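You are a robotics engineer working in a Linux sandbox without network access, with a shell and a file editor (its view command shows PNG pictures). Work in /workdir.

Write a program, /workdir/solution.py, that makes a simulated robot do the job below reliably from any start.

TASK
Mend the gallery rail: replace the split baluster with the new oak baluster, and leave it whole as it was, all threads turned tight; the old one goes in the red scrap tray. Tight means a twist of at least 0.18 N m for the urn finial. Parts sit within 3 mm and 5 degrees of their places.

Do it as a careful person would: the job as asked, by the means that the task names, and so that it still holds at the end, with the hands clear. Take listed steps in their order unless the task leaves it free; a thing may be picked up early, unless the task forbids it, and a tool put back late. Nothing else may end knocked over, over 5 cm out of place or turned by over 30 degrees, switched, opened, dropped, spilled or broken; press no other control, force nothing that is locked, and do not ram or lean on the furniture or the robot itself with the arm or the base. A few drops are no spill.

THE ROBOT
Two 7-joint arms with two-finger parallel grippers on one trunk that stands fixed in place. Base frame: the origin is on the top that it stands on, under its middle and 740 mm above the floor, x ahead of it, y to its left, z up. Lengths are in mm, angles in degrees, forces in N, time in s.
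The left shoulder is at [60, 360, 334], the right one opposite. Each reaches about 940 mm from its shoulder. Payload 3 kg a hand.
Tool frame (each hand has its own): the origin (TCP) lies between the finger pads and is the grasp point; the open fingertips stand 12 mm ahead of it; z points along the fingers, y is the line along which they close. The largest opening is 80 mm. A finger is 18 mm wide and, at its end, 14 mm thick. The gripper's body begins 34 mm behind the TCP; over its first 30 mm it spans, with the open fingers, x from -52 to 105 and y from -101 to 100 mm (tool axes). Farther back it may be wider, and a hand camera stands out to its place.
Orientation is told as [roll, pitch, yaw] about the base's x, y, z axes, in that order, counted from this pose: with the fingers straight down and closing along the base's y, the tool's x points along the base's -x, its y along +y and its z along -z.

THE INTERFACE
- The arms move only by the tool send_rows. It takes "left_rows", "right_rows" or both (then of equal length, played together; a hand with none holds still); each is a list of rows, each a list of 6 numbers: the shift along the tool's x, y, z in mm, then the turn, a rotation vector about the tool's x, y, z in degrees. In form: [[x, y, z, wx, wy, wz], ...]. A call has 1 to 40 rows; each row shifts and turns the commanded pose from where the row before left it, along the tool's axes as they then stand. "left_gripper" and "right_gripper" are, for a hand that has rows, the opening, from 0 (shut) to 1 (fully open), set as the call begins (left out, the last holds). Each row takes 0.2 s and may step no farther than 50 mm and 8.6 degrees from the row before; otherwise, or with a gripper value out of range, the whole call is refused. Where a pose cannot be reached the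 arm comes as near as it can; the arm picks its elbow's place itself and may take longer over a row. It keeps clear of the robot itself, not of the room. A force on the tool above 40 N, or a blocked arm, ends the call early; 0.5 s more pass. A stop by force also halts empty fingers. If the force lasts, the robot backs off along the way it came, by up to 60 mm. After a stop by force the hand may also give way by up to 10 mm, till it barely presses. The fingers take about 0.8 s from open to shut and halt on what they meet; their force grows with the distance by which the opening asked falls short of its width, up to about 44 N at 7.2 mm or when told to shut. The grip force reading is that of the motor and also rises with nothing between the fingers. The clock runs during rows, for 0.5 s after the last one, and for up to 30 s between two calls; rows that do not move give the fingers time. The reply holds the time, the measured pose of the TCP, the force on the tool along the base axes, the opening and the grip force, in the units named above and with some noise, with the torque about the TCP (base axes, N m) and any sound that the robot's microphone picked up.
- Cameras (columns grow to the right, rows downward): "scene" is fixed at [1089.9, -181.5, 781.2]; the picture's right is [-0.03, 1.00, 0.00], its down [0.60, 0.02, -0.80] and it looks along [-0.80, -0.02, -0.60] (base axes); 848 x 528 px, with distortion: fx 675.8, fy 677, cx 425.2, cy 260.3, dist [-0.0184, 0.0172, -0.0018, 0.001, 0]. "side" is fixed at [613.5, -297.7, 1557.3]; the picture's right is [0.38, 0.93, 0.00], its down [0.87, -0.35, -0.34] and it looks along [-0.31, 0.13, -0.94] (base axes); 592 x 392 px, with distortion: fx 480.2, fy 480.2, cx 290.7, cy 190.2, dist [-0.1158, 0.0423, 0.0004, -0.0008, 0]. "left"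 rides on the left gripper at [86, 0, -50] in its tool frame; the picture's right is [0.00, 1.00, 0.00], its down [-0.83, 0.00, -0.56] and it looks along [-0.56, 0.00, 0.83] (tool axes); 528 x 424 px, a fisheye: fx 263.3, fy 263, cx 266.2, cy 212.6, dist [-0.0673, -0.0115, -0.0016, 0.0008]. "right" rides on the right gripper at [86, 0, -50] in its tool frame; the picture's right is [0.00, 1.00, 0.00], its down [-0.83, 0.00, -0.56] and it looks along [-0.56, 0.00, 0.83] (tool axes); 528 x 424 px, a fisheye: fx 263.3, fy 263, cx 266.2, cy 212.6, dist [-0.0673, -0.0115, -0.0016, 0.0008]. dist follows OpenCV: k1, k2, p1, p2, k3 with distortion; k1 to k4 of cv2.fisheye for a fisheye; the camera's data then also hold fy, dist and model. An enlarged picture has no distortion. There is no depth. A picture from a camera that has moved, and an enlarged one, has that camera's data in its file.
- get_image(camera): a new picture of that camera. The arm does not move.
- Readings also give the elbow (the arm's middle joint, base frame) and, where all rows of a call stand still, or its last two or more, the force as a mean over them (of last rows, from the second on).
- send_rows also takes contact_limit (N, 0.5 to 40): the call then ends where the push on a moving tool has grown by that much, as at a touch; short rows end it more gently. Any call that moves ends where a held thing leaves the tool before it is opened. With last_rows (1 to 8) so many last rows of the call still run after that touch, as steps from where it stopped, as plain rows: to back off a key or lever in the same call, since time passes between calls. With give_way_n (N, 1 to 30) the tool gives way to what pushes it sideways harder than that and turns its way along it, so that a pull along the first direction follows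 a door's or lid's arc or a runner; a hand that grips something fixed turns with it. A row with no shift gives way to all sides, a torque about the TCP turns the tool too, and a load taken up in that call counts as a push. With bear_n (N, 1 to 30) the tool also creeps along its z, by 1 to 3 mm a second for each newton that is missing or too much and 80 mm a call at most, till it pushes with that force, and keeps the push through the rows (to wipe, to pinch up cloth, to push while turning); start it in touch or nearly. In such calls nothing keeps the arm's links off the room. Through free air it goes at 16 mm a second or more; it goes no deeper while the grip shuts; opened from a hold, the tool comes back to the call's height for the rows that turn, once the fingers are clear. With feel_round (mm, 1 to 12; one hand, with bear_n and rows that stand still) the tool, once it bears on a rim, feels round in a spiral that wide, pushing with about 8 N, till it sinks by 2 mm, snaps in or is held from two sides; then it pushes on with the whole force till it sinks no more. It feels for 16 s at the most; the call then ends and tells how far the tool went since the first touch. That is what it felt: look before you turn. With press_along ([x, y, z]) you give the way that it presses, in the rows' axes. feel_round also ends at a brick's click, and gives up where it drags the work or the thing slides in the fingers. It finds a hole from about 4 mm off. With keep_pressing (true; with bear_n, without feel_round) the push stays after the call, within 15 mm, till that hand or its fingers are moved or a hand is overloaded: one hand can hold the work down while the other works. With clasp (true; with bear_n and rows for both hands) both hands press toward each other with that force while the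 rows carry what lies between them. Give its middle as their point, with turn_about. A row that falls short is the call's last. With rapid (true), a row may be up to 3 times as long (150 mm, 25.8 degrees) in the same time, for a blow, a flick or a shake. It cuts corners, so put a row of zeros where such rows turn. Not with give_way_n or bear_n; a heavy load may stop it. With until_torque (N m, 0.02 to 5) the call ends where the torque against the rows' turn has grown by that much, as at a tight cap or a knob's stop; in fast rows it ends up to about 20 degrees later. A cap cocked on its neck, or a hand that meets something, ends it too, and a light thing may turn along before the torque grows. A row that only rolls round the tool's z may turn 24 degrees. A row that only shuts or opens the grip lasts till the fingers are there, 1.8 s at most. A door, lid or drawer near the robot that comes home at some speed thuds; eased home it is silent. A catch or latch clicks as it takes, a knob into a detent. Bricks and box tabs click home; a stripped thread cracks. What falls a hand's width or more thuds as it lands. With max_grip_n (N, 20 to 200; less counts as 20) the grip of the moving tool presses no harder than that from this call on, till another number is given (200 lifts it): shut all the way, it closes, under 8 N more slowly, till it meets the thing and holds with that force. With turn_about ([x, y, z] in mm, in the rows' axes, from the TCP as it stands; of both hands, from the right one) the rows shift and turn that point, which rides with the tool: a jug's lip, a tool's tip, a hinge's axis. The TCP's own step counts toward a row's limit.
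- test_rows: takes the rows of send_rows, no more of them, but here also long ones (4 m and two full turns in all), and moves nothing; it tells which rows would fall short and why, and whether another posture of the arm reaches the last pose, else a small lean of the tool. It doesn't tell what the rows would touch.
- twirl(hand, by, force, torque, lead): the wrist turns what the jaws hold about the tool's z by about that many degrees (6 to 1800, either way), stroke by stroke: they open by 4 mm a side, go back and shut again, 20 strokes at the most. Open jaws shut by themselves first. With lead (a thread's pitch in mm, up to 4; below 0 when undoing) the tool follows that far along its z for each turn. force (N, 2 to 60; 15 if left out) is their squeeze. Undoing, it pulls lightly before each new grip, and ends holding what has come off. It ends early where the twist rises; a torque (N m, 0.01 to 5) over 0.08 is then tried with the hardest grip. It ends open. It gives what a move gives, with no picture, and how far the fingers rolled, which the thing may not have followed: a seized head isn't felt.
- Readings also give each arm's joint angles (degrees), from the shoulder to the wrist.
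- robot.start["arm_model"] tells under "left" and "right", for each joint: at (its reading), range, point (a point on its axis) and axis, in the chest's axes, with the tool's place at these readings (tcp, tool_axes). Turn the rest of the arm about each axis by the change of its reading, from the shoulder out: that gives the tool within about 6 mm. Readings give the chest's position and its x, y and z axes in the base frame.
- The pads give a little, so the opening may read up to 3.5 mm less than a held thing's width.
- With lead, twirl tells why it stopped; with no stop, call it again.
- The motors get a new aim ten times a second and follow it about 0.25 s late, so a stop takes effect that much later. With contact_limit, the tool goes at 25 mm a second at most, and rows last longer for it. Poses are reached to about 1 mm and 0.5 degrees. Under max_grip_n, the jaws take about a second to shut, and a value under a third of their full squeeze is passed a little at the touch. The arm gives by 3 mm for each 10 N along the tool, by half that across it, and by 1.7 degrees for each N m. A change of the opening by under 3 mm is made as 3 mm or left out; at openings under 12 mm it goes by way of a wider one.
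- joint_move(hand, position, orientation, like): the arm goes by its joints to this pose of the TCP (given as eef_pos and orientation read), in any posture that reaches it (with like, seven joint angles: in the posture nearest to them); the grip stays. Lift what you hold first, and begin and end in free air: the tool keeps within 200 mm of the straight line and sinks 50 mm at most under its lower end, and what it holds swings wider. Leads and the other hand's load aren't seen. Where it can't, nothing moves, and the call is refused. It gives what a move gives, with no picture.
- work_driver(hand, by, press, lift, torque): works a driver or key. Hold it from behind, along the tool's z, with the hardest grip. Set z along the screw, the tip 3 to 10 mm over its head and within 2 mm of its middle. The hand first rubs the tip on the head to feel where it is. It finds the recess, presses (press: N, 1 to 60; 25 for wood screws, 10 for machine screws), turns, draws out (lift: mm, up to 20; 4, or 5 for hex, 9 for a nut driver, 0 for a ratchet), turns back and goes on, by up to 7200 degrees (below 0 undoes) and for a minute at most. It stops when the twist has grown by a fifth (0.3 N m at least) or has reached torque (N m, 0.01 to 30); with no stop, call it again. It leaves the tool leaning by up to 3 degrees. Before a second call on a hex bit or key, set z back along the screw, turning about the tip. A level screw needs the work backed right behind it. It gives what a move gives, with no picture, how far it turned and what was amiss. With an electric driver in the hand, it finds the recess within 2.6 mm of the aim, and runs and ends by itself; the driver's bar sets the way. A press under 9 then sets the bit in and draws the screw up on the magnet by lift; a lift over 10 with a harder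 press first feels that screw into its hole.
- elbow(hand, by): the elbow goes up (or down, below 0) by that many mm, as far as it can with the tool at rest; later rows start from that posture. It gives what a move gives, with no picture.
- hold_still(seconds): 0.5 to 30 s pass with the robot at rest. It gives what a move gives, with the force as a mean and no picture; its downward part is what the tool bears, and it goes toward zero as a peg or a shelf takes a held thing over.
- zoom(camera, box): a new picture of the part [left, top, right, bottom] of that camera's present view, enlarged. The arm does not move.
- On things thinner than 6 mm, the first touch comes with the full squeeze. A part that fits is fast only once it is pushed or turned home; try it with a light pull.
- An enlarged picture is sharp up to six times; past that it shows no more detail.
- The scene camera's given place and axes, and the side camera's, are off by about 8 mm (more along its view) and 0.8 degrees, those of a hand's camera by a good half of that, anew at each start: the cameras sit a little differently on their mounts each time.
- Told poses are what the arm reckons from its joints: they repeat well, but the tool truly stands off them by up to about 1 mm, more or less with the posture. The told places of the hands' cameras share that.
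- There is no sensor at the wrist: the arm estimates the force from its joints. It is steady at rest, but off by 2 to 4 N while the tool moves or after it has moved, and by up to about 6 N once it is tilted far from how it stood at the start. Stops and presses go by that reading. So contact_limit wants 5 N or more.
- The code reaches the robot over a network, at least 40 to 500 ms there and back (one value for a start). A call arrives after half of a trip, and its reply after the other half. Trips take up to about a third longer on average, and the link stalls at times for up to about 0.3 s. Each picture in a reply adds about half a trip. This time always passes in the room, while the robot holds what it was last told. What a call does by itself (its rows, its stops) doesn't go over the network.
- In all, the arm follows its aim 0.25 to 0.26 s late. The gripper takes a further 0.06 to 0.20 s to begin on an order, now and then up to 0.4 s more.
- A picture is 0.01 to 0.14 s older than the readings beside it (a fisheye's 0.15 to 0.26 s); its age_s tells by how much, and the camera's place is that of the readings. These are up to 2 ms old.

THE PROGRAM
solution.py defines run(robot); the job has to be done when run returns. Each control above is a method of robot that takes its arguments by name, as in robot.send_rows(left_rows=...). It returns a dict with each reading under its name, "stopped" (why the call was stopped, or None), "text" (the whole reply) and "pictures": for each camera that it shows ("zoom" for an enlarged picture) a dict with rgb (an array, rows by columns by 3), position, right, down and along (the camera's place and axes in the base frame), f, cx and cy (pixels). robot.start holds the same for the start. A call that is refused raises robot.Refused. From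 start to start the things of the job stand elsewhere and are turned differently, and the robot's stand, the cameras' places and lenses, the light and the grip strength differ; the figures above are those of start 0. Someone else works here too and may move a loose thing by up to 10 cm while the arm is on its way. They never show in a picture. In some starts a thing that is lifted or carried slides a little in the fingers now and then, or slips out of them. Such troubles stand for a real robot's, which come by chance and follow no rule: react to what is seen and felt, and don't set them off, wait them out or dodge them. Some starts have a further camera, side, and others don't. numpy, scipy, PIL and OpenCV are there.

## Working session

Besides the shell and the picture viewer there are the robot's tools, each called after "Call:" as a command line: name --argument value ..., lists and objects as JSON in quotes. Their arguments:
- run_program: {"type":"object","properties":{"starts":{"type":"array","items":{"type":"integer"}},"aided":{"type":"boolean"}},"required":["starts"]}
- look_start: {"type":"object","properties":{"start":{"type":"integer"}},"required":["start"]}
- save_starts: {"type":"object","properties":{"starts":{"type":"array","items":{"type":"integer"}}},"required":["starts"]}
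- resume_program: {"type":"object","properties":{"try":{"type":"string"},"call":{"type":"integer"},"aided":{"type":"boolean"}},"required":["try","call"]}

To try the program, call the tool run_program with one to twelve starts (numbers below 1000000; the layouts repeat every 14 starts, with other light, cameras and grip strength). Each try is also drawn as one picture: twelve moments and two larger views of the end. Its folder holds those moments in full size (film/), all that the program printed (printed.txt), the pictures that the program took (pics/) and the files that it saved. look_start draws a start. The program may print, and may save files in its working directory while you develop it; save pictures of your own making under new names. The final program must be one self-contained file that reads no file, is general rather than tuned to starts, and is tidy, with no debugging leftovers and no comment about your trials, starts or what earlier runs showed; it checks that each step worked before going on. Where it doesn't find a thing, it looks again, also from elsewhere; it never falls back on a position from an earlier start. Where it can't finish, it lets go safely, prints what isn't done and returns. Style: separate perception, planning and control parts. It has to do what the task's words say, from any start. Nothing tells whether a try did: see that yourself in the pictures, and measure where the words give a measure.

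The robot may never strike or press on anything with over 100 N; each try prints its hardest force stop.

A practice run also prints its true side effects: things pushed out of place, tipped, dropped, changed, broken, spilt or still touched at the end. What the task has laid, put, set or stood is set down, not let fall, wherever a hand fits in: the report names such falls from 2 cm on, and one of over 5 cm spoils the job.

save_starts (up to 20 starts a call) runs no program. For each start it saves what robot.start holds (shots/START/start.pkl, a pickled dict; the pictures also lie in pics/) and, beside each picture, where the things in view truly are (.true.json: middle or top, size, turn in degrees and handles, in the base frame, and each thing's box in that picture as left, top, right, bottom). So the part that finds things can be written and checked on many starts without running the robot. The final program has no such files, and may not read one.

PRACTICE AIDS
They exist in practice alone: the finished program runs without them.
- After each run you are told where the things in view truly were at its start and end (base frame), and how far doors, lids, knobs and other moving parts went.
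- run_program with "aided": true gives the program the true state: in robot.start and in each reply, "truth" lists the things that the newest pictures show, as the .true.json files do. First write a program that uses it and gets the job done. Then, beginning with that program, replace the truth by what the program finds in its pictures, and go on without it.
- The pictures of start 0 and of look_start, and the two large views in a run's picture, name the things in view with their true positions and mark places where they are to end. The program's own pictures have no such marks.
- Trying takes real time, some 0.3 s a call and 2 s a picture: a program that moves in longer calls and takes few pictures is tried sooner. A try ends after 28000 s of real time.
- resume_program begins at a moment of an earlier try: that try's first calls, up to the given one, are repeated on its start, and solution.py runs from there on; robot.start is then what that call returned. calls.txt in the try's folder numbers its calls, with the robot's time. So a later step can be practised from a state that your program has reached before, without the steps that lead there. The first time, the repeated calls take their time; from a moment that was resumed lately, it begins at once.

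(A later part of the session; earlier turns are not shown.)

Call:
run_program --starts '[1034]' --aided true

```text
start 1034: the program ran to its end; ended at 1652 s after 904 calls; force stops 0; side effects: none; picture: runs/057_start1034/film.png
truly, at the start (base frame, mm): gallery base rail middle [210.0, 4.0, 95.0], turned 41.0 degrees; oak baluster middle [126.0, -70.0, 90.0], turned 41.0 degrees; oak baluster middle [168.0, -33.0, 90.0], turned 41.0 degrees; oak baluster middle [210.0, 4.0, 90.0], turned 41.0 degrees; oak baluster middle [502.0, 92.0, 11.0], turned 56.0 degrees; oak baluster middle [294.0, 78.0, 90.0], turned 41.0 degrees; mortised sub rail middle [210.0, 4.0, 157.0], turned 41.0 degrees; molded top rail middle [210.0, 4.0, 173.0], turned 41.0 degrees; urn finial middle [84.0, -107.0, 209.0], turned 41.0 degrees; urn finial middle [336.0, 115.0, 209.0], turned 41.0 degrees; split baluster middle [252.0, 41.0, 90.0], turned 41.0 degrees; red scrap tray top [488.0, 247.0, 4.0], turned 45.0 degrees; red scrap tray middle [488.0, 247.0, 15.0], turned 45.0 degrees
truly, at the end (base frame, mm): gallery base rail middle [213.0, 5.0, 95.0], turned 41.0 degrees; oak baluster middle [128.0, -68.0, 90.0], turned 41.0 degrees; oak baluster middle [171.0, -31.0, 90.0], turned 40.0 degrees; oak baluster middle [213.0, 5.0, 90.0], turned 41.0 degrees; oak baluster middle [255.0, 42.0, 90.0], turned -139.0 degrees; oak baluster middle [298.0, 78.0, 90.0], turned 41.0 degrees; mortised sub rail middle [213.0, 5.0, 157.0], turned 41.0 degrees; molded top rail middle [213.0, 5.0, 173.0], turned 41.0 degrees; urn finial middle [86.0, -105.0, 209.0], turned 34.0 degrees; urn finial middle [340.0, 115.0, 209.0], turned -140.0 degrees; split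 baluster middle [488.0, 246.0, 15.0], turned -135.0 degrees; red scrap tray top [488.0, 247.0, 4.0], turned 45.0 degrees
Step: find the parts
Step: take off the first finial
Step: take off the second finial
Step: take off the top rail
Step: take off the sub rail
Step: scrap the split baluster
Step: fit the new baluster
Step: fit the sub rail
Step: fit the top rail
Step: fit the first finial
Step: fit the second finial
Setback: the left arm was stopped: stopped (left hand): the held thing left the tool; the commanded pose is now the measured one
Step: find the second finial
Step: fit the second finial
Setback: the second finial needed a stopover
Step: fit the second finial
Step: check the result
The gallery rail is mended.
```

```bash
cd /workdir; cmp solution.py /tmp/solution_v4.py && echo same; wc -l solution.py; diff /tmp/solution_v3.py solution.py; ls
```

```text
same
2514 solution.py
1781a1782
> UPRIGHT_SLABS = [(20, 20, 20), (20, 20, 55), (20, 20, 122)]
1804a1806,1813
> def outlines_of(part):
>     """How a loose part may show: its slabs, and the poses that go with them. A baluster may have landed upright."""
>     outlines = [([size], restings) for size, restings in resting_sizes(part.kind).items()]
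>     if part.kind is BALUSTER_KIND and part.offset is not None:
>         outlines.append((UPRIGHT_SLABS, [turn(Z, yaw) for yaw in range(0, 90, 15)]))
>     return outlines
> 
> 
1924,1925c1933,1934
<         for size, restings in resting_sizes(kind).items():
<             for spot in outline_candidates(views, kind.colour, [size], allowed, others):
---
>         for slabs, restings in outlines_of(part):
>             for spot in outline_candidates(views, kind.colour, slabs, allowed, others):
1932c1941
<         for match, guesses in sorted(candidates, key=lambda candidate: -candidate[0])[:3]:
---
>         for match, guesses in sorted(candidates, key=lambda candidate: -candidate[0])[:4]:
dev
pics
runs
shots
solution.py
src
start0
```

Call:
run_program --starts '[1035,1036,1037,1038,1039,1040,1041]'

```text
start 1035: the program ran to its end; ended at 1770 s after 887 calls; force stops 0; side effects: none; picture: runs/058_start1035/film.png
truly, at the start (base frame, mm): gallery base rail middle [151.0, -89.0, 95.0], turned 43.0 degrees; oak baluster middle [69.0, -165.0, 90.0], turned 43.0 degrees; oak baluster middle [110.0, -127.0, 90.0], turned 43.0 degrees; oak baluster middle [151.0, -89.0, 90.0], turned 43.0 degrees; oak baluster middle [372.0, -55.0, 11.0], turned 83.0 degrees; oak baluster middle [232.0, -12.0, 90.0], turned 43.0 degrees; mortised sub rail middle [151.0, -89.0, 157.0], turned 43.0 degrees; molded top rail middle [151.0, -89.0, 173.0], turned 43.0 degrees; urn finial middle [28.0, -204.0, 209.0], turned 43.0 degrees; urn finial middle [273.0, 26.0, 209.0], turned 43.0 degrees; split baluster middle [191.0, -50.0, 90.0], turned 43.0 degrees; red scrap tray top [417.0, 106.0, 4.0], turned 45.0 degrees
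truly, at the end (base frame, mm): gallery base rail middle [150.0, -86.0, 95.0], turned 43.0 degrees; oak baluster middle [68.0, -163.0, 90.0], turned 43.0 degrees; oak baluster middle [109.0, -125.0, 90.0], turned 43.0 degrees; oak baluster middle [150.0, -86.0, 90.0], turned 43.0 degrees; oak baluster middle [190.0, -48.0, 90.0], turned -137.0 degrees; oak baluster middle [232.0, -10.0, 90.0], turned 43.0 degrees; mortised sub rail middle [149.0, -86.0, 157.0], turned 43.0 degrees; molded top rail middle [149.0, -87.0, 173.0], turned 43.0 degrees; urn finial middle [27.0, -201.0, 209.0], turned 108.0 degrees; urn finial middle [273.0, 28.0, 209.0], turned 95.0 degrees; split baluster middle [417.0, 106.0, 15.0], turned -135.0 degrees; red scrap tray top [417.0, 106.0, 4.0], turned 45.0 degrees
Step: find the parts
Step: take off the first finial
Step: take off the second finial
Step: take off the top rail
Step: take off the sub rail
Step: scrap the split baluster
Step: fit the new baluster
Step: fit the sub rail
Step: fit the top rail
Step: fit the first finial
Step: fit the second finial
Step: check the result
The gallery rail is mended.

start 1036: the program ran to its end; ended at 1675 s after 825 calls; force stops 0; side effects: none; picture: runs/058_start1036/film.png
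truly, at the start (base frame, mm): gallery base rail middle [148.0, -87.0, 95.0], turned 29.0 degrees; oak baluster middle [51.0, -143.0, 90.0], turned 29.0 degrees; oak baluster middle [99.0, -115.0, 90.0], turned 29.0 degrees; oak baluster middle [148.0, -87.0, 90.0], turned 29.0 degrees; oak baluster middle [433.0, -61.0, 11.0], turned 53.0 degrees; oak baluster middle [246.0, -32.0, 90.0], turned 29.0 degrees; mortised sub rail middle [148.0, -87.0, 157.0], turned 29.0 degrees; molded top rail middle [148.0, -87.0, 173.0], turned 29.0 degrees; urn finial middle [2.0, -170.0, 209.0], turned 29.0 degrees; urn finial middle [294.0, -5.0, 209.0], turned 29.0 degrees; split baluster middle [197.0, -60.0, 90.0], turned 29.0 degrees; red scrap tray top [417.0, 106.0, 4.0], turned 45.0 degrees; red scrap tray middle [417.0, 106.0, 15.0], turned 45.0 degrees
truly, at the end (base frame, mm): gallery base rail middle [147.0, -85.0, 95.0], turned 29.0 degrees; oak baluster middle [50.0, -140.0, 90.0], turned 29.0 degrees; oak baluster middle [98.0, -113.0, 90.0], turned 29.0 degrees; oak baluster middle [147.0, -85.0, 90.0], turned 29.0 degrees; oak baluster middle [196.0, -57.0, 90.0], turned -151.0 degrees; oak baluster middle [245.0, -30.0, 90.0], turned 29.0 degrees; mortised sub rail middle [147.0, -85.0, 157.0], turned 29.0 degrees; molded top rail middle [147.0, -86.0, 173.0], turned 29.0 degrees; urn finial middle [1.0, -168.0, 209.0], turned 56.0 degrees; urn finial middle [294.0, -2.0, 209.0], turned 123.0 degrees; split baluster middle [417.0, 106.0, 15.0], turned -135.0 degrees; red scrap tray top [417.0, 106.0, 4.0], turned 45.0 degrees
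Step: find the parts
Step: take off the first finial
Step: take off the second finial
Step: take off the top rail
Step: take off the sub rail
Step: scrap the split baluster
Step: fit the new baluster
Step: fit the sub rail
Step: fit the top rail
Step: fit the first finial
Step: fit the second finial
Step: check the result
The gallery rail is mended.

start 1037: the program ran to its end; ended at 1621 s after 823 calls; force stops 0; side effects: none; picture: runs/058_start1037/film.png
truly, at the start (base frame, mm): gallery base rail middle [148.0, -90.0, 95.0], turned 36.0 degrees; oak baluster middle [57.0, -156.0, 90.0], turned 36.0 degrees; oak baluster middle [103.0, -123.0, 90.0], turned 36.0 degrees; oak baluster middle [148.0, -90.0, 90.0], turned 36.0 degrees; oak baluster middle [400.0, -70.0, 11.0], turned 53.0 degrees; oak baluster middle [239.0, -25.0, 90.0], turned 36.0 degrees; mortised sub rail middle [148.0, -90.0, 157.0], turned 36.0 degrees; molded top rail middle [148.0, -90.0, 173.0], turned 36.0 degrees; urn finial middle [12.0, -189.0, 209.0], turned 36.0 degrees; urn finial middle [284.0, 8.0, 209.0], turned 36.0 degrees; split baluster middle [193.0, -58.0, 90.0], turned 36.0 degrees; red scrap tray top [417.0, 106.0, 4.0], turned 45.0 degrees; red scrap tray middle [417.0, 106.0, 15.0], turned 45.0 degrees
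truly, at the end (base frame, mm): gallery base rail middle [149.0, -88.0, 95.0], turned 36.0 degrees; oak baluster middle [58.0, -154.0, 90.0], turned 36.0 degrees; oak baluster middle [103.0, -122.0, 90.0], turned 36.0 degrees; oak baluster middle [149.0, -89.0, 90.0], turned 36.0 degrees; oak baluster middle [194.0, -56.0, 90.0], turned -144.0 degrees; oak baluster middle [239.0, -23.0, 90.0], turned 36.0 degrees; mortised sub rail middle [149.0, -89.0, 157.0], turned 36.0 degrees; molded top rail middle [149.0, -89.0, 173.0], turned 36.0 degrees; urn finial middle [12.0, -187.0, 209.0], turned 91.0 degrees; urn finial middle [285.0, 10.0, 209.0], turned 159.0 degrees; split baluster middle [418.0, 105.0, 15.0], turned -135.0 degrees; red scrap tray top [417.0, 106.0, 4.0], turned 45.0 degrees
Step: find the parts
Step: take off the first finial
Step: take off the second finial
Step: take off the top rail
Step: take off the sub rail
Step: scrap the split baluster
Step: fit the new baluster
Step: fit the sub rail
Step: fit the top rail
Step: fit the first finial
Step: fit the second finial
Step: check the result
The gallery rail is mended.

start 1038: the program ran to its end; ended at 1413 s after 803 calls; force stops 0; side effects: none; picture: runs/058_start1038/film.png
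truly, at the start (base frame, mm): gallery base rail middle [208.0, -79.0, 95.0], turned 109.0 degrees; oak baluster middle [244.0, -185.0, 90.0], turned 109.0 degrees; oak baluster middle [226.0, -132.0, 90.0], turned 109.0 degrees; oak baluster middle [208.0, -79.0, 90.0], turned 109.0 degrees; oak baluster middle [349.0, 163.0, 11.0], turned 98.0 degrees; oak baluster middle [172.0, 27.0, 90.0], turned 109.0 degrees; mortised sub rail middle [208.0, -79.0, 157.0], turned 109.0 degrees; molded top rail middle [208.0, -79.0, 173.0], turned 109.0 degrees; urn finial middle [262.0, -238.0, 209.0], turned 109.0 degrees; urn finial middle [154.0, 80.0, 209.0], turned 109.0 degrees; split baluster middle [190.0, -26.0, 90.0], turned 109.0 degrees; red scrap tray top [220.0, 270.0, 4.0], turned 90.0 degrees
truly, at the end (base frame, mm): gallery base rail middle [209.0, -78.0, 95.0], turned 108.0 degrees; oak baluster middle [244.0, -184.0, 90.0], turned 108.0 degrees; oak baluster middle [227.0, -131.0, 90.0], turned 108.0 degrees; oak baluster middle [210.0, -78.0, 90.0], turned 108.0 degrees; oak baluster middle [192.0, -24.0, 90.0], turned -72.0 degrees; oak baluster middle [175.0, 29.0, 90.0], turned 108.0 degrees; mortised sub rail middle [210.0, -77.0, 157.0], turned 108.0 degrees; molded top rail middle [210.0, -77.0, 173.0], turned 108.0 degrees; urn finial middle [261.0, -238.0, 209.0], turned 138.0 degrees; urn finial middle [158.0, 82.0, 209.0], turned 165.0 degrees; split baluster middle [220.0, 270.0, 15.0], turned -90.0 degrees; red scrap tray top [220.0, 270.0, 4.0], turned 90.0 degrees
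Step: find the parts
Step: take off the first finial
Step: take off the second finial
Step: take off the top rail
Step: take off the sub rail
Step: scrap the split baluster
Step: fit the new baluster
Step: fit the sub rail
Step: fit the top rail
Step: fit the first finial
Step: fit the second finial
Step: check the result
The gallery rail is mended.

start 1039: the program ran to its end; ended at 2205 s after 1265 calls; force stops 0; side effects: none; picture: runs/058_start1039/film.png
truly, at the start (base frame, mm): gallery base rail middle [169.0, -109.0, 95.0], turned 91.0 degrees; oak baluster middle [171.0, -221.0, 90.0], turned 91.0 degrees; oak baluster middle [170.0, -165.0, 90.0], turned 91.0 degrees; oak baluster middle [169.0, -109.0, 90.0], turned 91.0 degrees; oak baluster middle [295.0, 123.0, 11.0], turned 108.0 degrees; oak baluster middle [167.0, 3.0, 90.0], turned 91.0 degrees; mortised sub rail middle [169.0, -109.0, 157.0], turned 91.0 degrees; molded top rail middle [169.0, -109.0, 173.0], turned 91.0 degrees; urn finial middle [172.0, -277.0, 209.0], turned 91.0 degrees; urn finial middle [166.0, 59.0, 209.0], turned 91.0 degrees; split baluster middle [168.0, -53.0, 90.0], turned 91.0 degrees; red scrap tray top [220.0, 270.0, 4.0], turned 90.0 degrees
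truly, at the end (base frame, mm): gallery base rail middle [170.0, -111.0, 95.0], turned 91.0 degrees; oak baluster middle [171.0, -223.0, 90.0], turned 91.0 degrees; oak baluster middle [171.0, -167.0, 90.0], turned 91.0 degrees; oak baluster middle [170.0, -111.0, 90.0], turned 91.0 degrees; oak baluster middle [170.0, -54.0, 90.0], turned -89.0 degrees; oak baluster middle [169.0, 1.0, 90.0], turned 91.0 degrees; mortised sub rail middle [171.0, -111.0, 157.0], turned -89.0 degrees; molded top rail middle [170.0, -110.0, 173.0], turned 91.0 degrees; urn finial middle [172.0, -279.0, 209.0], turned 34.0 degrees; urn finial middle [168.0, 57.0, 209.0], turned 178.0 degrees; split baluster middle [219.0, 269.0, 15.0], turned -90.0 degrees; red scrap tray top [220.0, 270.0, 4.0], turned 90.0 degrees
Step: find the parts
Step: take off the first finial
Step: take off the second finial
Step: take off the top rail
Step: take off the sub rail
Setback: the sub rail needed a stopover
Step: scrap the split baluster
Setback: the split baluster does not lie properly in the fingers
Step: put the split baluster aside
Step: scrap the split baluster
Step: fit the new baluster
Step: fit the sub rail
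Step: fit the top rail
Step: fit the first finial
Step: fit the second finial
Step: check the result
The gallery rail is mended.

start 1040: the program ran to its end; ended at 2203 s after 1432 calls; force stops 0; side effects: none; picture: runs/058_start1040/film.png
truly, at the start (base frame, mm): gallery base rail middle [143.0, -78.0, 95.0], turned 59.0 degrees; oak baluster middle [84.0, -174.0, 90.0], turned 59.0 degrees; oak baluster middle [113.0, -126.0, 90.0], turned 59.0 degrees; oak baluster middle [143.0, -78.0, 90.0], turned 59.0 degrees; oak baluster middle [381.0, -102.0, 11.0], turned 34.0 degrees; oak baluster middle [201.0, 17.0, 90.0], turned 59.0 degrees; mortised sub rail middle [143.0, -78.0, 157.0], turned 59.0 degrees; molded top rail middle [143.0, -78.0, 173.0], turned 59.0 degrees; urn finial middle [55.0, -222.0, 209.0], turned 59.0 degrees; urn finial middle [230.0, 65.0, 209.0], turned 59.0 degrees; split baluster middle [172.0, -31.0, 90.0], turned 59.0 degrees; red scrap tray top [417.0, 106.0, 4.0], turned 45.0 degrees; red scrap tray middle [417.0, 106.0, 15.0], turned 45.0 degrees
truly, at the end (base frame, mm): gallery base rail middle [147.0, -77.0, 95.0], turned 59.0 degrees; oak baluster middle [89.0, -173.0, 90.0], turned 59.0 degrees; oak baluster middle [118.0, -125.0, 90.0], turned 59.0 degrees; oak baluster middle [147.0, -78.0, 90.0], turned 59.0 degrees; oak baluster middle [177.0, -29.0, 90.0], turned -121.0 degrees; oak baluster middle [206.0, 18.0, 90.0], turned 59.0 degrees; mortised sub rail middle [147.0, -78.0, 157.0], turned 59.0 degrees; molded top rail middle [148.0, -77.0, 173.0], turned 59.0 degrees; urn finial middle [60.0, -221.0, 209.0], turned 53.0 degrees; urn finial middle [235.0, 66.0, 209.0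], turned 52.0 degrees; split baluster middle [418.0, 105.0, 15.0], turned -135.0 degrees; red scrap tray top [417.0, 106.0, 4.0], turned 45.0 degrees
truly, parts that move: air compressor safety valve ring slides from 0 (shut) to 8 (open) mm: -0 at the start, -0 to -0 on the way, -0 at the end
Step: find the parts
Step: take off the first finial
Step: take off the second finial
Step: take off the top rail
Step: take off the sub rail
Step: scrap the split baluster
Step: fit the new baluster
Step: fit the sub rail
Step: fit the top rail
Step: fit the first finial
Step: fit the second finial
Step: check the result
The gallery rail is mended.

start 1041: the program ran to its end; ended at 1445 s after 859 calls; force stops 0; side effects: none; picture: runs/058_start1041/film.png
truly, at the start (base frame, mm): gallery base rail middle [136.0, -48.0, 95.0], turned 54.0 degrees; oak baluster middle [70.0, -139.0, 90.0], turned 54.0 degrees; oak baluster middle [103.0, -93.0, 90.0], turned 54.0 degrees; oak baluster middle [136.0, -48.0, 90.0], turned 54.0 degrees; oak baluster middle [383.0, -30.0, 11.0], turned 15.0 degrees; oak baluster middle [201.0, 43.0, 90.0], turned 54.0 degrees; molded top rail middle [136.0, -48.0, 173.0], turned 54.0 degrees; urn finial middle [38.0, -184.0, 209.0], turned 54.0 degrees; urn finial middle [234.0, 89.0, 209.0], turned 54.0 degrees; split baluster middle [168.0, -2.0, 90.0], turned 54.0 degrees; red scrap tray top [417.0, 177.0, 4.0], turned 45.0 degrees; red scrap tray middle [417.0, 177.0, 15.0], turned 45.0 degrees
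truly, at the end (base frame, mm): gallery base rail middle [135.0, -47.0, 95.0], turned 54.0 degrees; oak baluster middle [69.0, -138.0, 90.0], turned 54.0 degrees; oak baluster middle [102.0, -92.0, 90.0], turned 55.0 degrees; oak baluster middle [135.0, -47.0, 90.0], turned 55.0 degrees; oak baluster middle [167.0, -1.0, 90.0], turned -126.0 degrees; oak baluster middle [200.0, 44.0, 90.0], turned 54.0 degrees; mortised sub rail middle [135.0, -47.0, 157.0], turned 54.0 degrees; molded top rail middle [135.0, -47.0, 173.0], turned 55.0 degrees; urn finial middle [37.0, -184.0, 209.0], turned 81.0 degrees; urn finial middle [233.0, 90.0, 209.0], turned 117.0 degrees; split baluster middle [418.0, 176.0, 15.0], turned -135.0 degrees; red scrap tray top [417.0, 177.0, 4.0], turned 45.0 degrees
Step: find the parts
Step: take off the first finial
Step: take off the second finial
Step: take off the top rail
Step: take off the sub rail
Step: scrap the split baluster
Step: fit the new baluster
Step: fit the sub rail
Step: fit the top rail
Step: fit the first finial
Step: fit the second finial
Step: check the result
The gallery rail is mended.
```

View /workdir/runs/058_start1039/film.png

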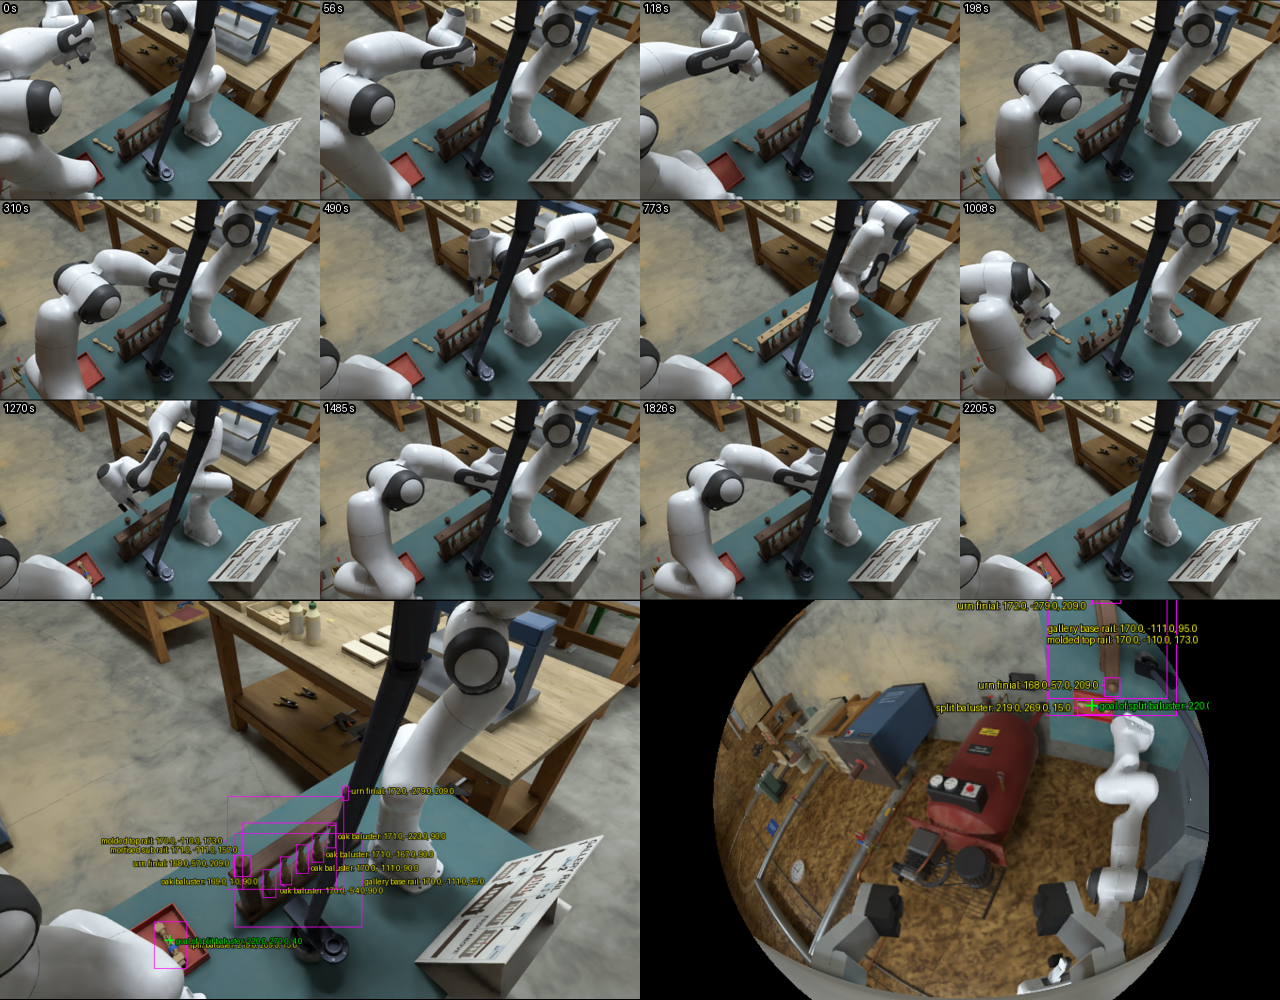

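View /workdir/runs/058_start1040/film.png

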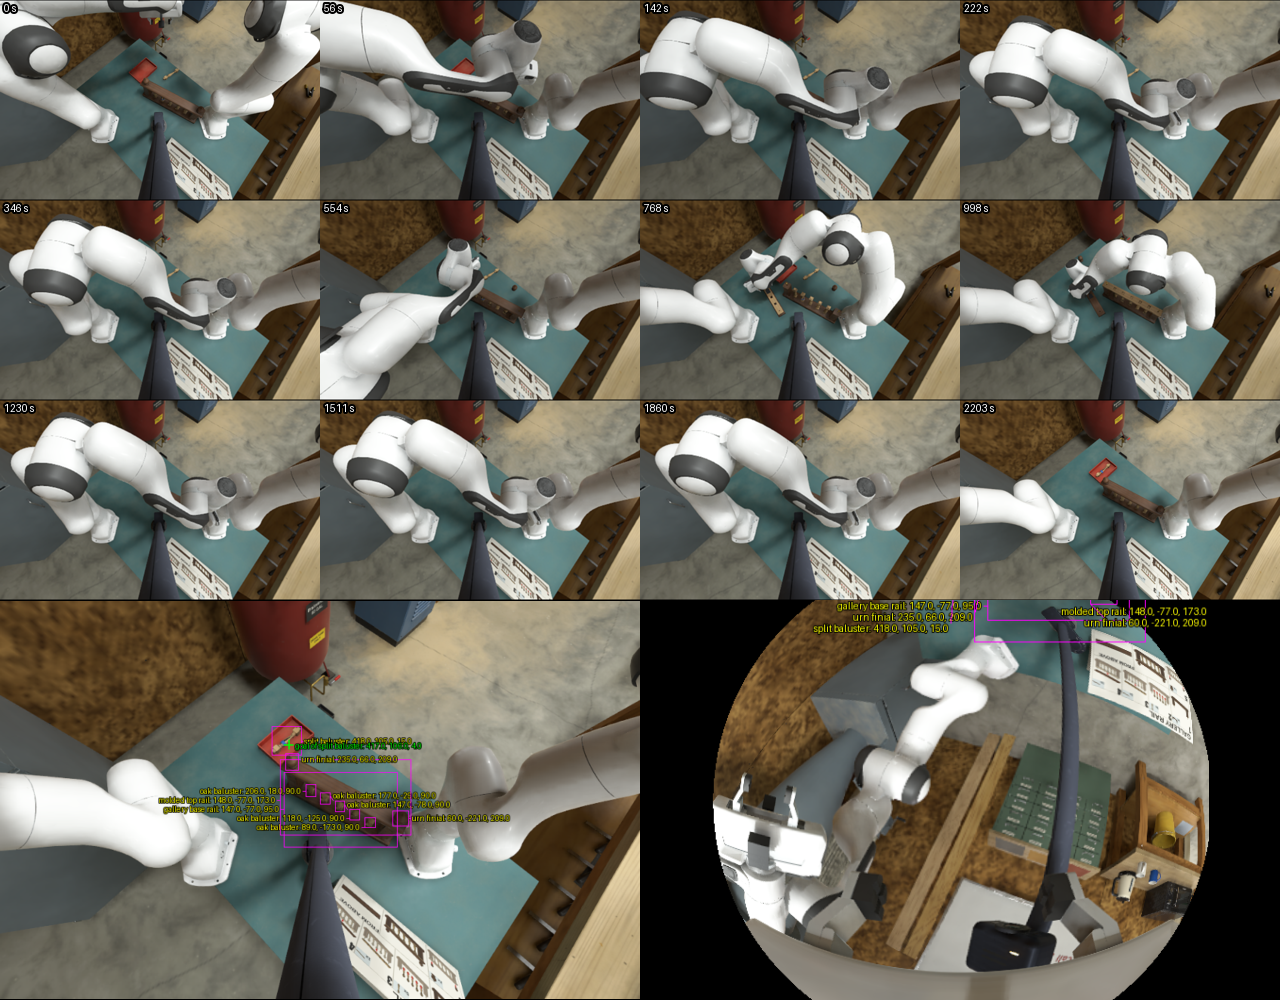

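Call:
run_program --starts '[1042,1043,1044]'

```text
start 1042: the program ran to its end; ended at 1735 s after 859 calls; force stops 0; side effects: none; picture: runs/059_start1042/film.png
truly, at the start (base frame, mm): gallery base rail middle [154.0, -28.0, 95.0], turned 35.0 degrees; oak baluster middle [63.0, -92.0, 90.0], turned 35.0 degrees; oak baluster middle [108.0, -60.0, 90.0], turned 35.0 degrees; oak baluster middle [154.0, -28.0, 90.0], turned 35.0 degrees; oak baluster middle [418.0, 15.0, 11.0], turned 53.0 degrees; oak baluster middle [246.0, 37.0, 90.0], turned 35.0 degrees; mortised sub rail middle [154.0, -28.0, 157.0], turned 35.0 degrees; molded top rail middle [154.0, -28.0, 173.0], turned 35.0 degrees; urn finial middle [17.0, -125.0, 209.0], turned 35.0 degrees; urn finial middle [291.0, 69.0, 209.0], turned 35.0 degrees; split baluster middle [200.0, 5.0, 90.0], turned 35.0 degrees; red scrap tray top [417.0, 177.0, 4.0], turned 45.0 degrees; red scrap tray middle [417.0, 177.0, 15.0], turned 45.0 degrees
truly, at the end (base frame, mm): gallery base rail middle [157.0, -27.0, 95.0], turned 35.0 degrees; oak baluster middle [65.0, -91.0, 90.0], turned 35.0 degrees; oak baluster middle [111.0, -59.0, 90.0], turned 35.0 degrees; oak baluster middle [157.0, -27.0, 90.0], turned 35.0 degrees; oak baluster middle [203.0, 5.0, 90.0], turned -145.0 degrees; oak baluster middle [249.0, 37.0, 90.0], turned 35.0 degrees; mortised sub rail middle [157.0, -27.0, 157.0], turned 35.0 degrees; molded top rail middle [158.0, -27.0, 173.0], turned 35.0 degrees; urn finial middle [19.0, -123.0, 209.0], turned -91.0 degrees; urn finial middle [295.0, 70.0, 209.0], turned 152.0 degrees; split baluster middle [417.0, 177.0, 15.0], turned -135.0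 degrees; red scrap tray top [417.0, 177.0, 4.0], turned 45.0 degrees
Step: find the parts
Step: take off the first finial
Setback: the first finial needed a stopover
Step: take off the second finial
Step: take off the top rail
Step: take off the sub rail
Step: scrap the split baluster
Step: fit the new baluster
Step: fit the sub rail
Step: fit the top rail
Step: fit the first finial
Step: fit the second finial
Step: check the result
The gallery rail is mended.

start 1043: the program ran to its end; ended at 1387 s after 735 calls; force stops 0; side effects: none; picture: runs/059_start1043/film.png
truly, at the start (base frame, mm): gallery base rail middle [258.0, 57.0, 95.0], turned 47.0 degrees; oak baluster middle [182.0, -25.0, 90.0], turned 47.0 degrees; oak baluster middle [220.0, 16.0, 90.0], turned 47.0 degrees; oak baluster middle [258.0, 57.0, 90.0], turned 47.0 degrees; oak baluster middle [451.0, 34.0, 11.0], turned 58.0 degrees; oak baluster middle [335.0, 139.0, 90.0], turned 47.0 degrees; mortised sub rail middle [258.0, 57.0, 157.0], turned 47.0 degrees; molded top rail middle [258.0, 57.0, 173.0], turned 47.0 degrees; urn finial middle [144.0, -66.0, 209.0], turned 47.0 degrees; urn finial middle [373.0, 180.0, 209.0], turned 47.0 degrees; split baluster middle [297.0, 98.0, 90.0], turned 47.0 degrees; red scrap tray top [559.0, 247.0, 4.0], turned 45.0 degrees; red scrap tray middle [559.0, 247.0, 15.0], turned 45.0 degrees
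truly, at the end (base frame, mm): gallery base rail middle [259.0, 57.0, 95.0], turned 47.0 degrees; oak baluster middle [182.0, -25.0, 90.0], turned 47.0 degrees; oak baluster middle [221.0, 16.0, 90.0], turned 47.0 degrees; oak baluster middle [259.0, 57.0, 90.0], turned 47.0 degrees; oak baluster middle [297.0, 98.0, 90.0], turned -133.0 degrees; oak baluster middle [335.0, 139.0, 90.0], turned 47.0 degrees; mortised sub rail middle [259.0, 57.0, 157.0], turned 47.0 degrees; molded top rail middle [227.0, 182.0, 9.0], turned 38.0 degrees; urn finial middle [150.0, -220.0, 28.0], turned 92.0 degrees; urn finial middle [391.0, 410.0, 28.0], turned 73.0 degrees; split baluster middle [558.0, 247.0, 15.0], turned -135.0 degrees; red scrap tray top [559.0, 247.0, 4.0], turned 45.0 degrees
Step: find the parts
Step: take off the first finial
Step: take off the second finial
Setback: the left arm was stopped: stopped (left hand): the held thing left the tool; the commanded pose is now the measured one
Step: find the second finial
Step: take off the top rail
Step: take off the sub rail
Step: scrap the split baluster
Step: fit the new baluster
Step: fit the sub rail
Step: fit the top rail
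Setback: the right arm was stopped: stopped (right hand): the held thing left the tool; the commanded pose is now the measured one
Step: find the top rail
Step: fit the top rail
Setback: the top rail needed a stopover
Step: find the top rail
Step: fit the top rail
Setback: the top rail needed a stopover
Step: find the top rail
Step: fit the top rail
Setback: the top rail needed a stopover
Step: find the top rail
Step: fit the top rail
Setback: the top rail needed a stopover
Step: fit the top rail
Setback: the top rail needed a stopover
Step: find the top rail
Step: fit the top rail
Setback: no way to get at the top rail
Step: fit the top rail
Setback: no way to get at the top rail
Step: fit the top rail
Setback: no way to get at the top rail
Step: fit the top rail
Setback: no way to get at the top rail
Step: fit the top rail
Setback: no way to get at the top rail
Step: fit the top rail
Setback: no way to get at the top rail
Step: fit the top rail
Setback: no way to get at the top rail
Not done: top rail not in its place; first finial not in its place; second finial not in its place; first finial not tight; second finial not tight.

start 1044: the program ran to its end; ended at 1605 s after 903 calls; force stops 0; side effects: none; picture: runs/059_start1044/film.png
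truly, at the start (base frame, mm): gallery base rail middle [265.0, -17.0, 95.0], turned 46.0 degrees; oak baluster middle [188.0, -98.0, 90.0], turned 46.0 degrees; oak baluster middle [227.0, -58.0, 90.0], turned 46.0 degrees; oak baluster middle [265.0, -17.0, 90.0], turned 46.0 degrees; oak baluster middle [517.0, 95.0, 11.0], turned 38.0 degrees; oak baluster middle [342.0, 64.0, 90.0], turned 46.0 degrees; mortised sub rail middle [265.0, -17.0, 157.0], turned 46.0 degrees; molded top rail middle [265.0, -17.0, 173.0], turned 46.0 degrees; urn finial middle [149.0, -139.0, 209.0], turned 46.0 degrees; urn finial middle [381.0, 104.0, 209.0], turned 46.0 degrees; split baluster middle [304.0, 23.0, 90.0], turned 46.0 degrees; red scrap tray top [559.0, 247.0, 4.0], turned 45.0 degrees; red scrap tray middle [559.0, 247.0, 15.0], turned 45.0 degrees
truly, at the end (base frame, mm): gallery base rail middle [263.0, -19.0, 95.0], turned 46.0 degrees; oak baluster middle [186.0, -100.0, 90.0], turned 46.0 degrees; oak baluster middle [224.0, -59.0, 90.0], turned 46.0 degrees; oak baluster middle [263.0, -19.0, 90.0], turned 46.0 degrees; oak baluster middle [302.0, 22.0, 90.0], turned -134.0 degrees; oak baluster middle [341.0, 62.0, 90.0], turned 46.0 degrees; mortised sub rail middle [263.0, -19.0, 157.0], turned 46.0 degrees; molded top rail middle [264.0, -19.0, 173.0], turned 46.0 degrees; urn finial middle [147.0, -140.0, 209.0], turned 43.0 degrees; urn finial middle [379.0, 103.0, 209.0], turned 96.0 degrees; split baluster middle [558.0, 247.0, 15.0], turned -135.0 degrees; red scrap tray top [559.0, 247.0, 4.0], turned 45.0 degrees
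Step: find the parts
Step: take off the first finial
Step: take off the second finial
Step: take off the top rail
Step: take off the sub rail
Step: scrap the split baluster
Step: fit the new baluster
Step: fit the sub rail
Step: fit the top rail
Step: fit the first finial
Step: fit the second finial
Setback: the second finial is not where it was
Step: find the second finial
Step: fit the second finial
Step: check the result
The gallery rail is mended.
```

View /workdir/runs/059_start1043/film.png

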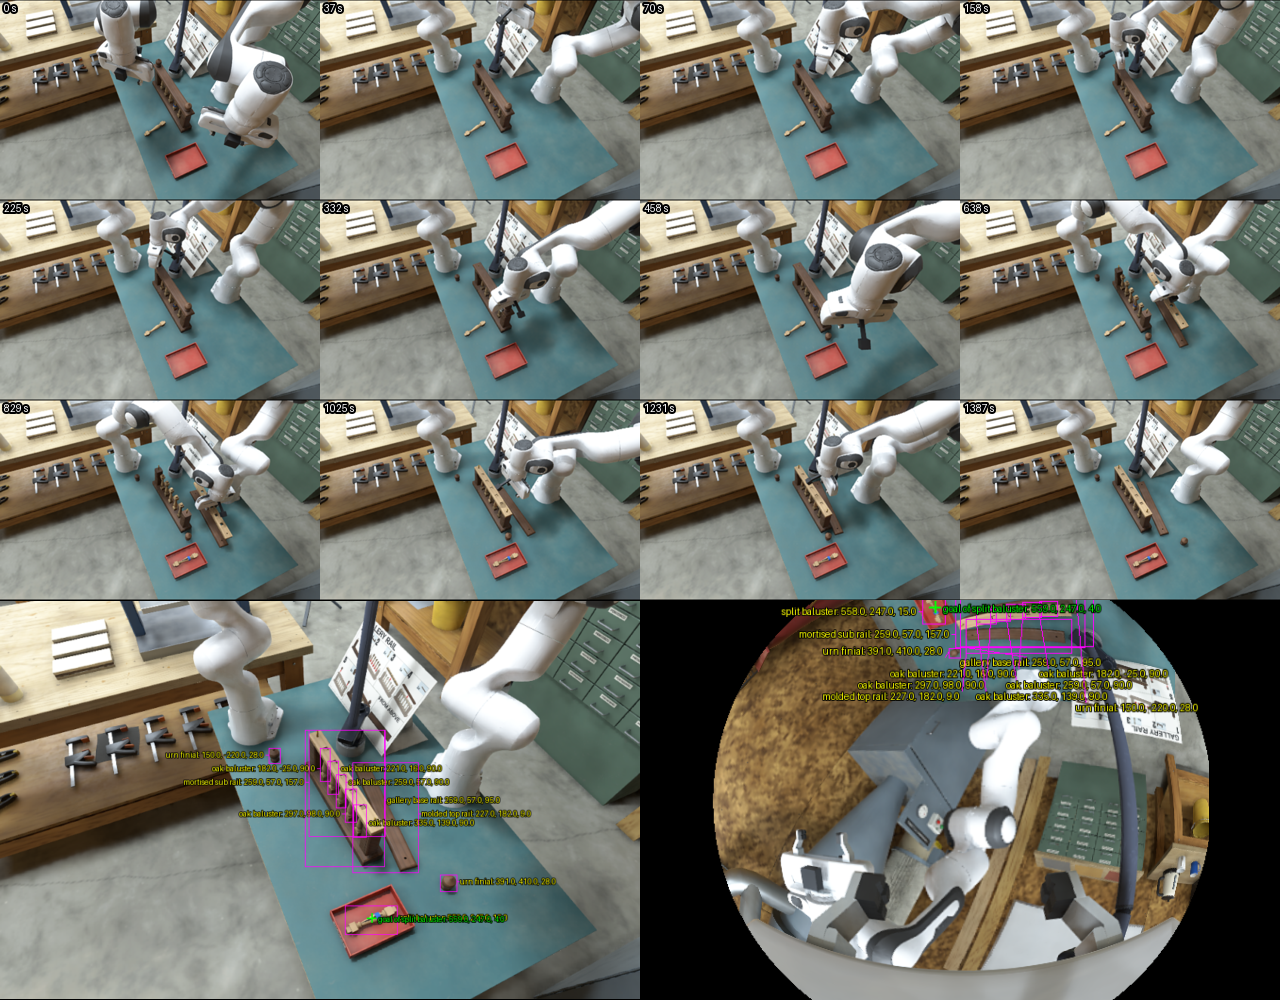

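```bash
cd /workdir; grep -n "stopover" solution.py; grep -n "no way to get at" solution.py; ls runs/059_start1043; grep -n -i "left the tool\|thud" runs/059_start1043/calls.txt | cut -c1-260; tail -n 130 runs/059_start1043/calls.txt | cut -c1-170 | head -60
```

```text
1363:    def stopovers(self, part, goals):
2412:            raise Trouble(f"the {part.name} needed a stopover")
2417:        for stopovers in filter(None, self.dispatcher.stopovers(part, goals)):
2419:                transfer = self.dispatcher.transfer(part, stopovers)
1510:        raise Trouble(f"no way to get at the {part.name}")
2451:        raise Trouble("no way to get at the finial")
calls.txt
film
film.png
pics
printed.txt
solution.py
606 1085.0 s send_rows
607 1087.2 s joint_move
608 1088.6 s joint_move
609 1090.2 s joint_move
610 1091.7 s joint_move
611 1092.7 s send_rows
612 1092.9 s get_image
613 1094.5 s joint_move
614 1095.7 s joint_move
615 1096.6 s send_rows
616 1096.9 s get_image
617 1098.6 s joint_move
618 1100.2 s joint_move
619 1101.1 s send_rows
620 1101.4 s get_image
621 1103.4 s joint_move
622 1105.8 s joint_move
623 1107.5 s send_rows
624 1107.8 s get_image
625 1111.3 s joint_move
626 1113.0 s joint_move
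627 1114.0 s send_rows
628 1114.2 s zoom
629 1114.7 s zoom
630 1147.0 s joint_move
631 1148.5 s joint_move
632 1149.6 s joint_move
633 1151.2 s joint_move
634 1152.8 s joint_move
635 1153.8 s send_rows
636 1154.0 s get_image
637 1154.5 s zoom
638 1156.7 s send_rows
639 1159.4 s send_rows
640 1160.8 s send_rows
641 1164.6 s send_rows
642 1166.5 s send_rows
643 1168.1 s send_rows
644 1170.9 s send_rows
645 1173.2 s joint_move
646 1174.2 s joint_move
647 1175.6 s joint_move
648 1177.1 s joint_move
649 1178.1 s send_rows
650 1178.3 s get_image
651 1179.9 s joint_move
652 1181.2 s joint_move
653 1182.2 s send_rows
654 1182.4 s get_image
655 1184.2 s joint_move
656 1185.7 s joint_move
657 1186.6 s send_rows
658 1186.8 s get_image
659 1188.9 s joint_move
660 1190.5 s joint_move
661 1191.5 s send_rows
662 1191.8 s get_image
663 1195.4 s joint_move
664 1197.1 s joint_move
665 1198.1 s send_rows
```

```bash
cd /workdir; sed -n 1355,1400p solution.py; sed -n 1490,1512p solution.py; sed -n 2385,2432p solution.py; cmp solution.py runs/059_start1043/solution.py && cmp solution.py runs/058_start1035/solution.py && echo "same as tested"; grep -n "open(\|truth\|imwrite\|imread\|pickle" solution.py; python -m py_compile solution.py && echo compiles
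```

```text
            with suppress(Trouble):
                stand_in = Part(scene.top_rail.name, TOP_RAIL_KIND)
                stand_in.put(self.transfer(scene.top_rail, self.parking(scene.top_rail)).drop.place.pose)
                scene.parts.append(stand_in)
                roomy = self.parking(part)
                scene.parts.pop()
        return [Goal(places, merit + 5) for places, merit in roomy] + self.parking(part)

    def stopovers(self, part, goals):
        """Sets of parking places for a part that cannot go to its goal at once.

        First those from where it can, then those from where it gets to these, then all others.
        """
        elsewhere = [goal for goal in self.parking(part) + self.parking(part, 220)
                     if min(misplacement(part, place.pose, part.pose) for place in goal.places) > 30]
        last = self.leading_to(goals, part, handling(part).grasps, elsewhere)
        yield last
        yield self.leading_to(last, part, handling(part).grasps + handling(part).spare_grasps,
                              [goal for goal in elsewhere if abs(goal.places[0].pose[2, 2] - part.pose[2, 2]) < 0.7])
        yield [Goal(places, merit + self.planner.random.uniform(0, 3)) for places, merit in elsewhere]

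    def leading_to(self, goals, part, grasps, candidates, enough=16):
        """The candidate places from which one of these grasps brings a part to one of the goals."""
        onward = [(arm, grasp) for arm, grasp in product(self.planner.arms.values(), grasps)
                  if self.drops(arm, part, grasp, goals, None, 1)]
        found = []
        for places, merit in sorted(candidates, key=lambda goal: -goal.merit):
            usable = [place for place in places if any(self.access(arm, part, place, grasp) for arm, grasp in onward)]
            found += [Goal(usable, merit)] * bool(usable)
            if len(found) == enough:
                break
        return found

    def access(self, arm, part, place, grasp, near=None, spare=0.0):
        """How the arm gets to a part at a place and away with it, or None.

        near: the posture from which the part is brought there
        A parking place has to leave some room to spare, and a thread room to roll.
        """
        T, on_frame = place.pose @ grasp, place.base is self.scene.frame
        skip, opening = [part] + self.scene.lying_on(part), opening_for(part, grasp)
        parking, lying = place.base is None and place is not part, place.base is None and place is part
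        path, load = way_in(part, T) + way_out(part, T, on_frame), part.kind.boxes.at(inverse(grasp))
        if place.base is self.scene.tray and self.planner.hand_gap(path[:1], load, skip)[0] < 10:
            return None
        reaches = self.planner.reaches(arm, path, opening, skip, 2.5, near, load, 2, spare + 10 * parking, 20 * lying)
        for index, arm in product(planner.random.permutation(len(free))[:150], planner.arms.values()):
            T, opening = free[index]
            holds += [(score, arm, T, opening) for _, score in reach(arm, opening, way_in(part, T))]
        for way in self.ways_into_the_open(part):
            for _, arm, T, opening in sorted(holds, key=lambda hold: -hold[0])[:12]:
                end = shifted(T, way)
                for postures, score in reach(arm, opening, way_in(part, T) + [end, backed(end, APPROACH)]):
                    return Slide(arm, inverse(part.pose) @ T, opening, Access(part, postures, score, None), way)
        return None

    def clearing(self, part):
        """A parked finial that stands near a part, and a way to move it further off."""
        def distance(place):
            return np.linalg.norm(place.pose[:2, 3] - part.middle[:2])

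        for finial in sorted(self.scene.finials, key=distance):
            if finial is not part and finial.base is None and distance(finial) < WORKING_ROOM:
                goals = self.parking(finial) + self.parking(finial, 150)
                with suppress(Trouble):
                    return finial, self.transfer(finial, [goal for goal in goals if distance(goal.places[0]) > WORKING_ROOM])
        raise Trouble(f"no way to get at the {part.name}")


        if top:
            return [(f"take off the {top.name}", lambda: self.move(top, dispatcher.parking_with_room_left(top)))]
        if slack:
            return scrap + [(f"tighten the {slack[0].name}", lambda: self.retighten(slack[0]))]
        if missing:
            return scrap + [(f"fit the {part.name}", partial(self.move, part, dispatcher.seat(part)))
                            for part in missing if part.seat[2, 3] == lowest]
        return scrap or [("check the result", self.inspect)] * (not self.inspected)

    def next_step(self):
        """The step to take now, or None when all is done. One that keeps failing lets another go first."""
        return min(self.due_steps(), key=lambda step: self.setbacks.count(step[0]) // 2, default=None)

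    def ready(self, arm):
        """The hand of an arm, its camera calibrated."""
        hand = self.body.hands[arm.name]
        if not hand.calibrated:
            self.scout.calibrate(hand)
        return hand

    def move(self, part, goals):
        """Brings a part to one of the goals or, where that cannot be done in one go, to a better place on the table."""
        self.inspected = False
        try:
            transfer = self.dispatcher.transfer(part, goals)
        except Trouble:
            self.shift(part, goals)
            raise Trouble(f"the {part.name} needed a stopover")
        self.carry_out(part, transfer)

    def shift(self, part, goals):
        """Carries a part to a better place on the table; failing that, slides it into the open, or makes room round it."""
        for stopovers in filter(None, self.dispatcher.stopovers(part, goals)):
            try:
                transfer = self.dispatcher.transfer(part, stopovers)
            except Trouble:
                continue
            return self.carry_out(part, transfer)
        if part.base:
            raise Trouble(f"no way to move the {part.name}")
        slide = self.dispatcher.slide(part)
        if slide:
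            self.joiner.slide(self.ready(slide.arm), part, slide)
        else:
            self.carry_out(*self.dispatcher.clearing(part))

    def carry_out(self, part, transfer):
        arm, grasp, pick, drop = transfer
same as tested
1467:    def ways_into_the_open(self, part):
1493:        for way in self.ways_into_the_open(part):
1683:    def open(self, width):
1701:            self.open(self.opening)
2128:        hand.open(opening_for(part, grasp))
2178:        hand.open(opening_for(part, inverse(part.pose) @ hand.aim))
2198:        hand.open(slide.opening)
2209:        hand.open(slide.opening)
2217:        hand.open(hand.opening)
2261:        hand.open(handling(part).width + 14)
2322:                hand.open(hand.opening)
2465:                    hand.open(hand.opening)
compiles
```

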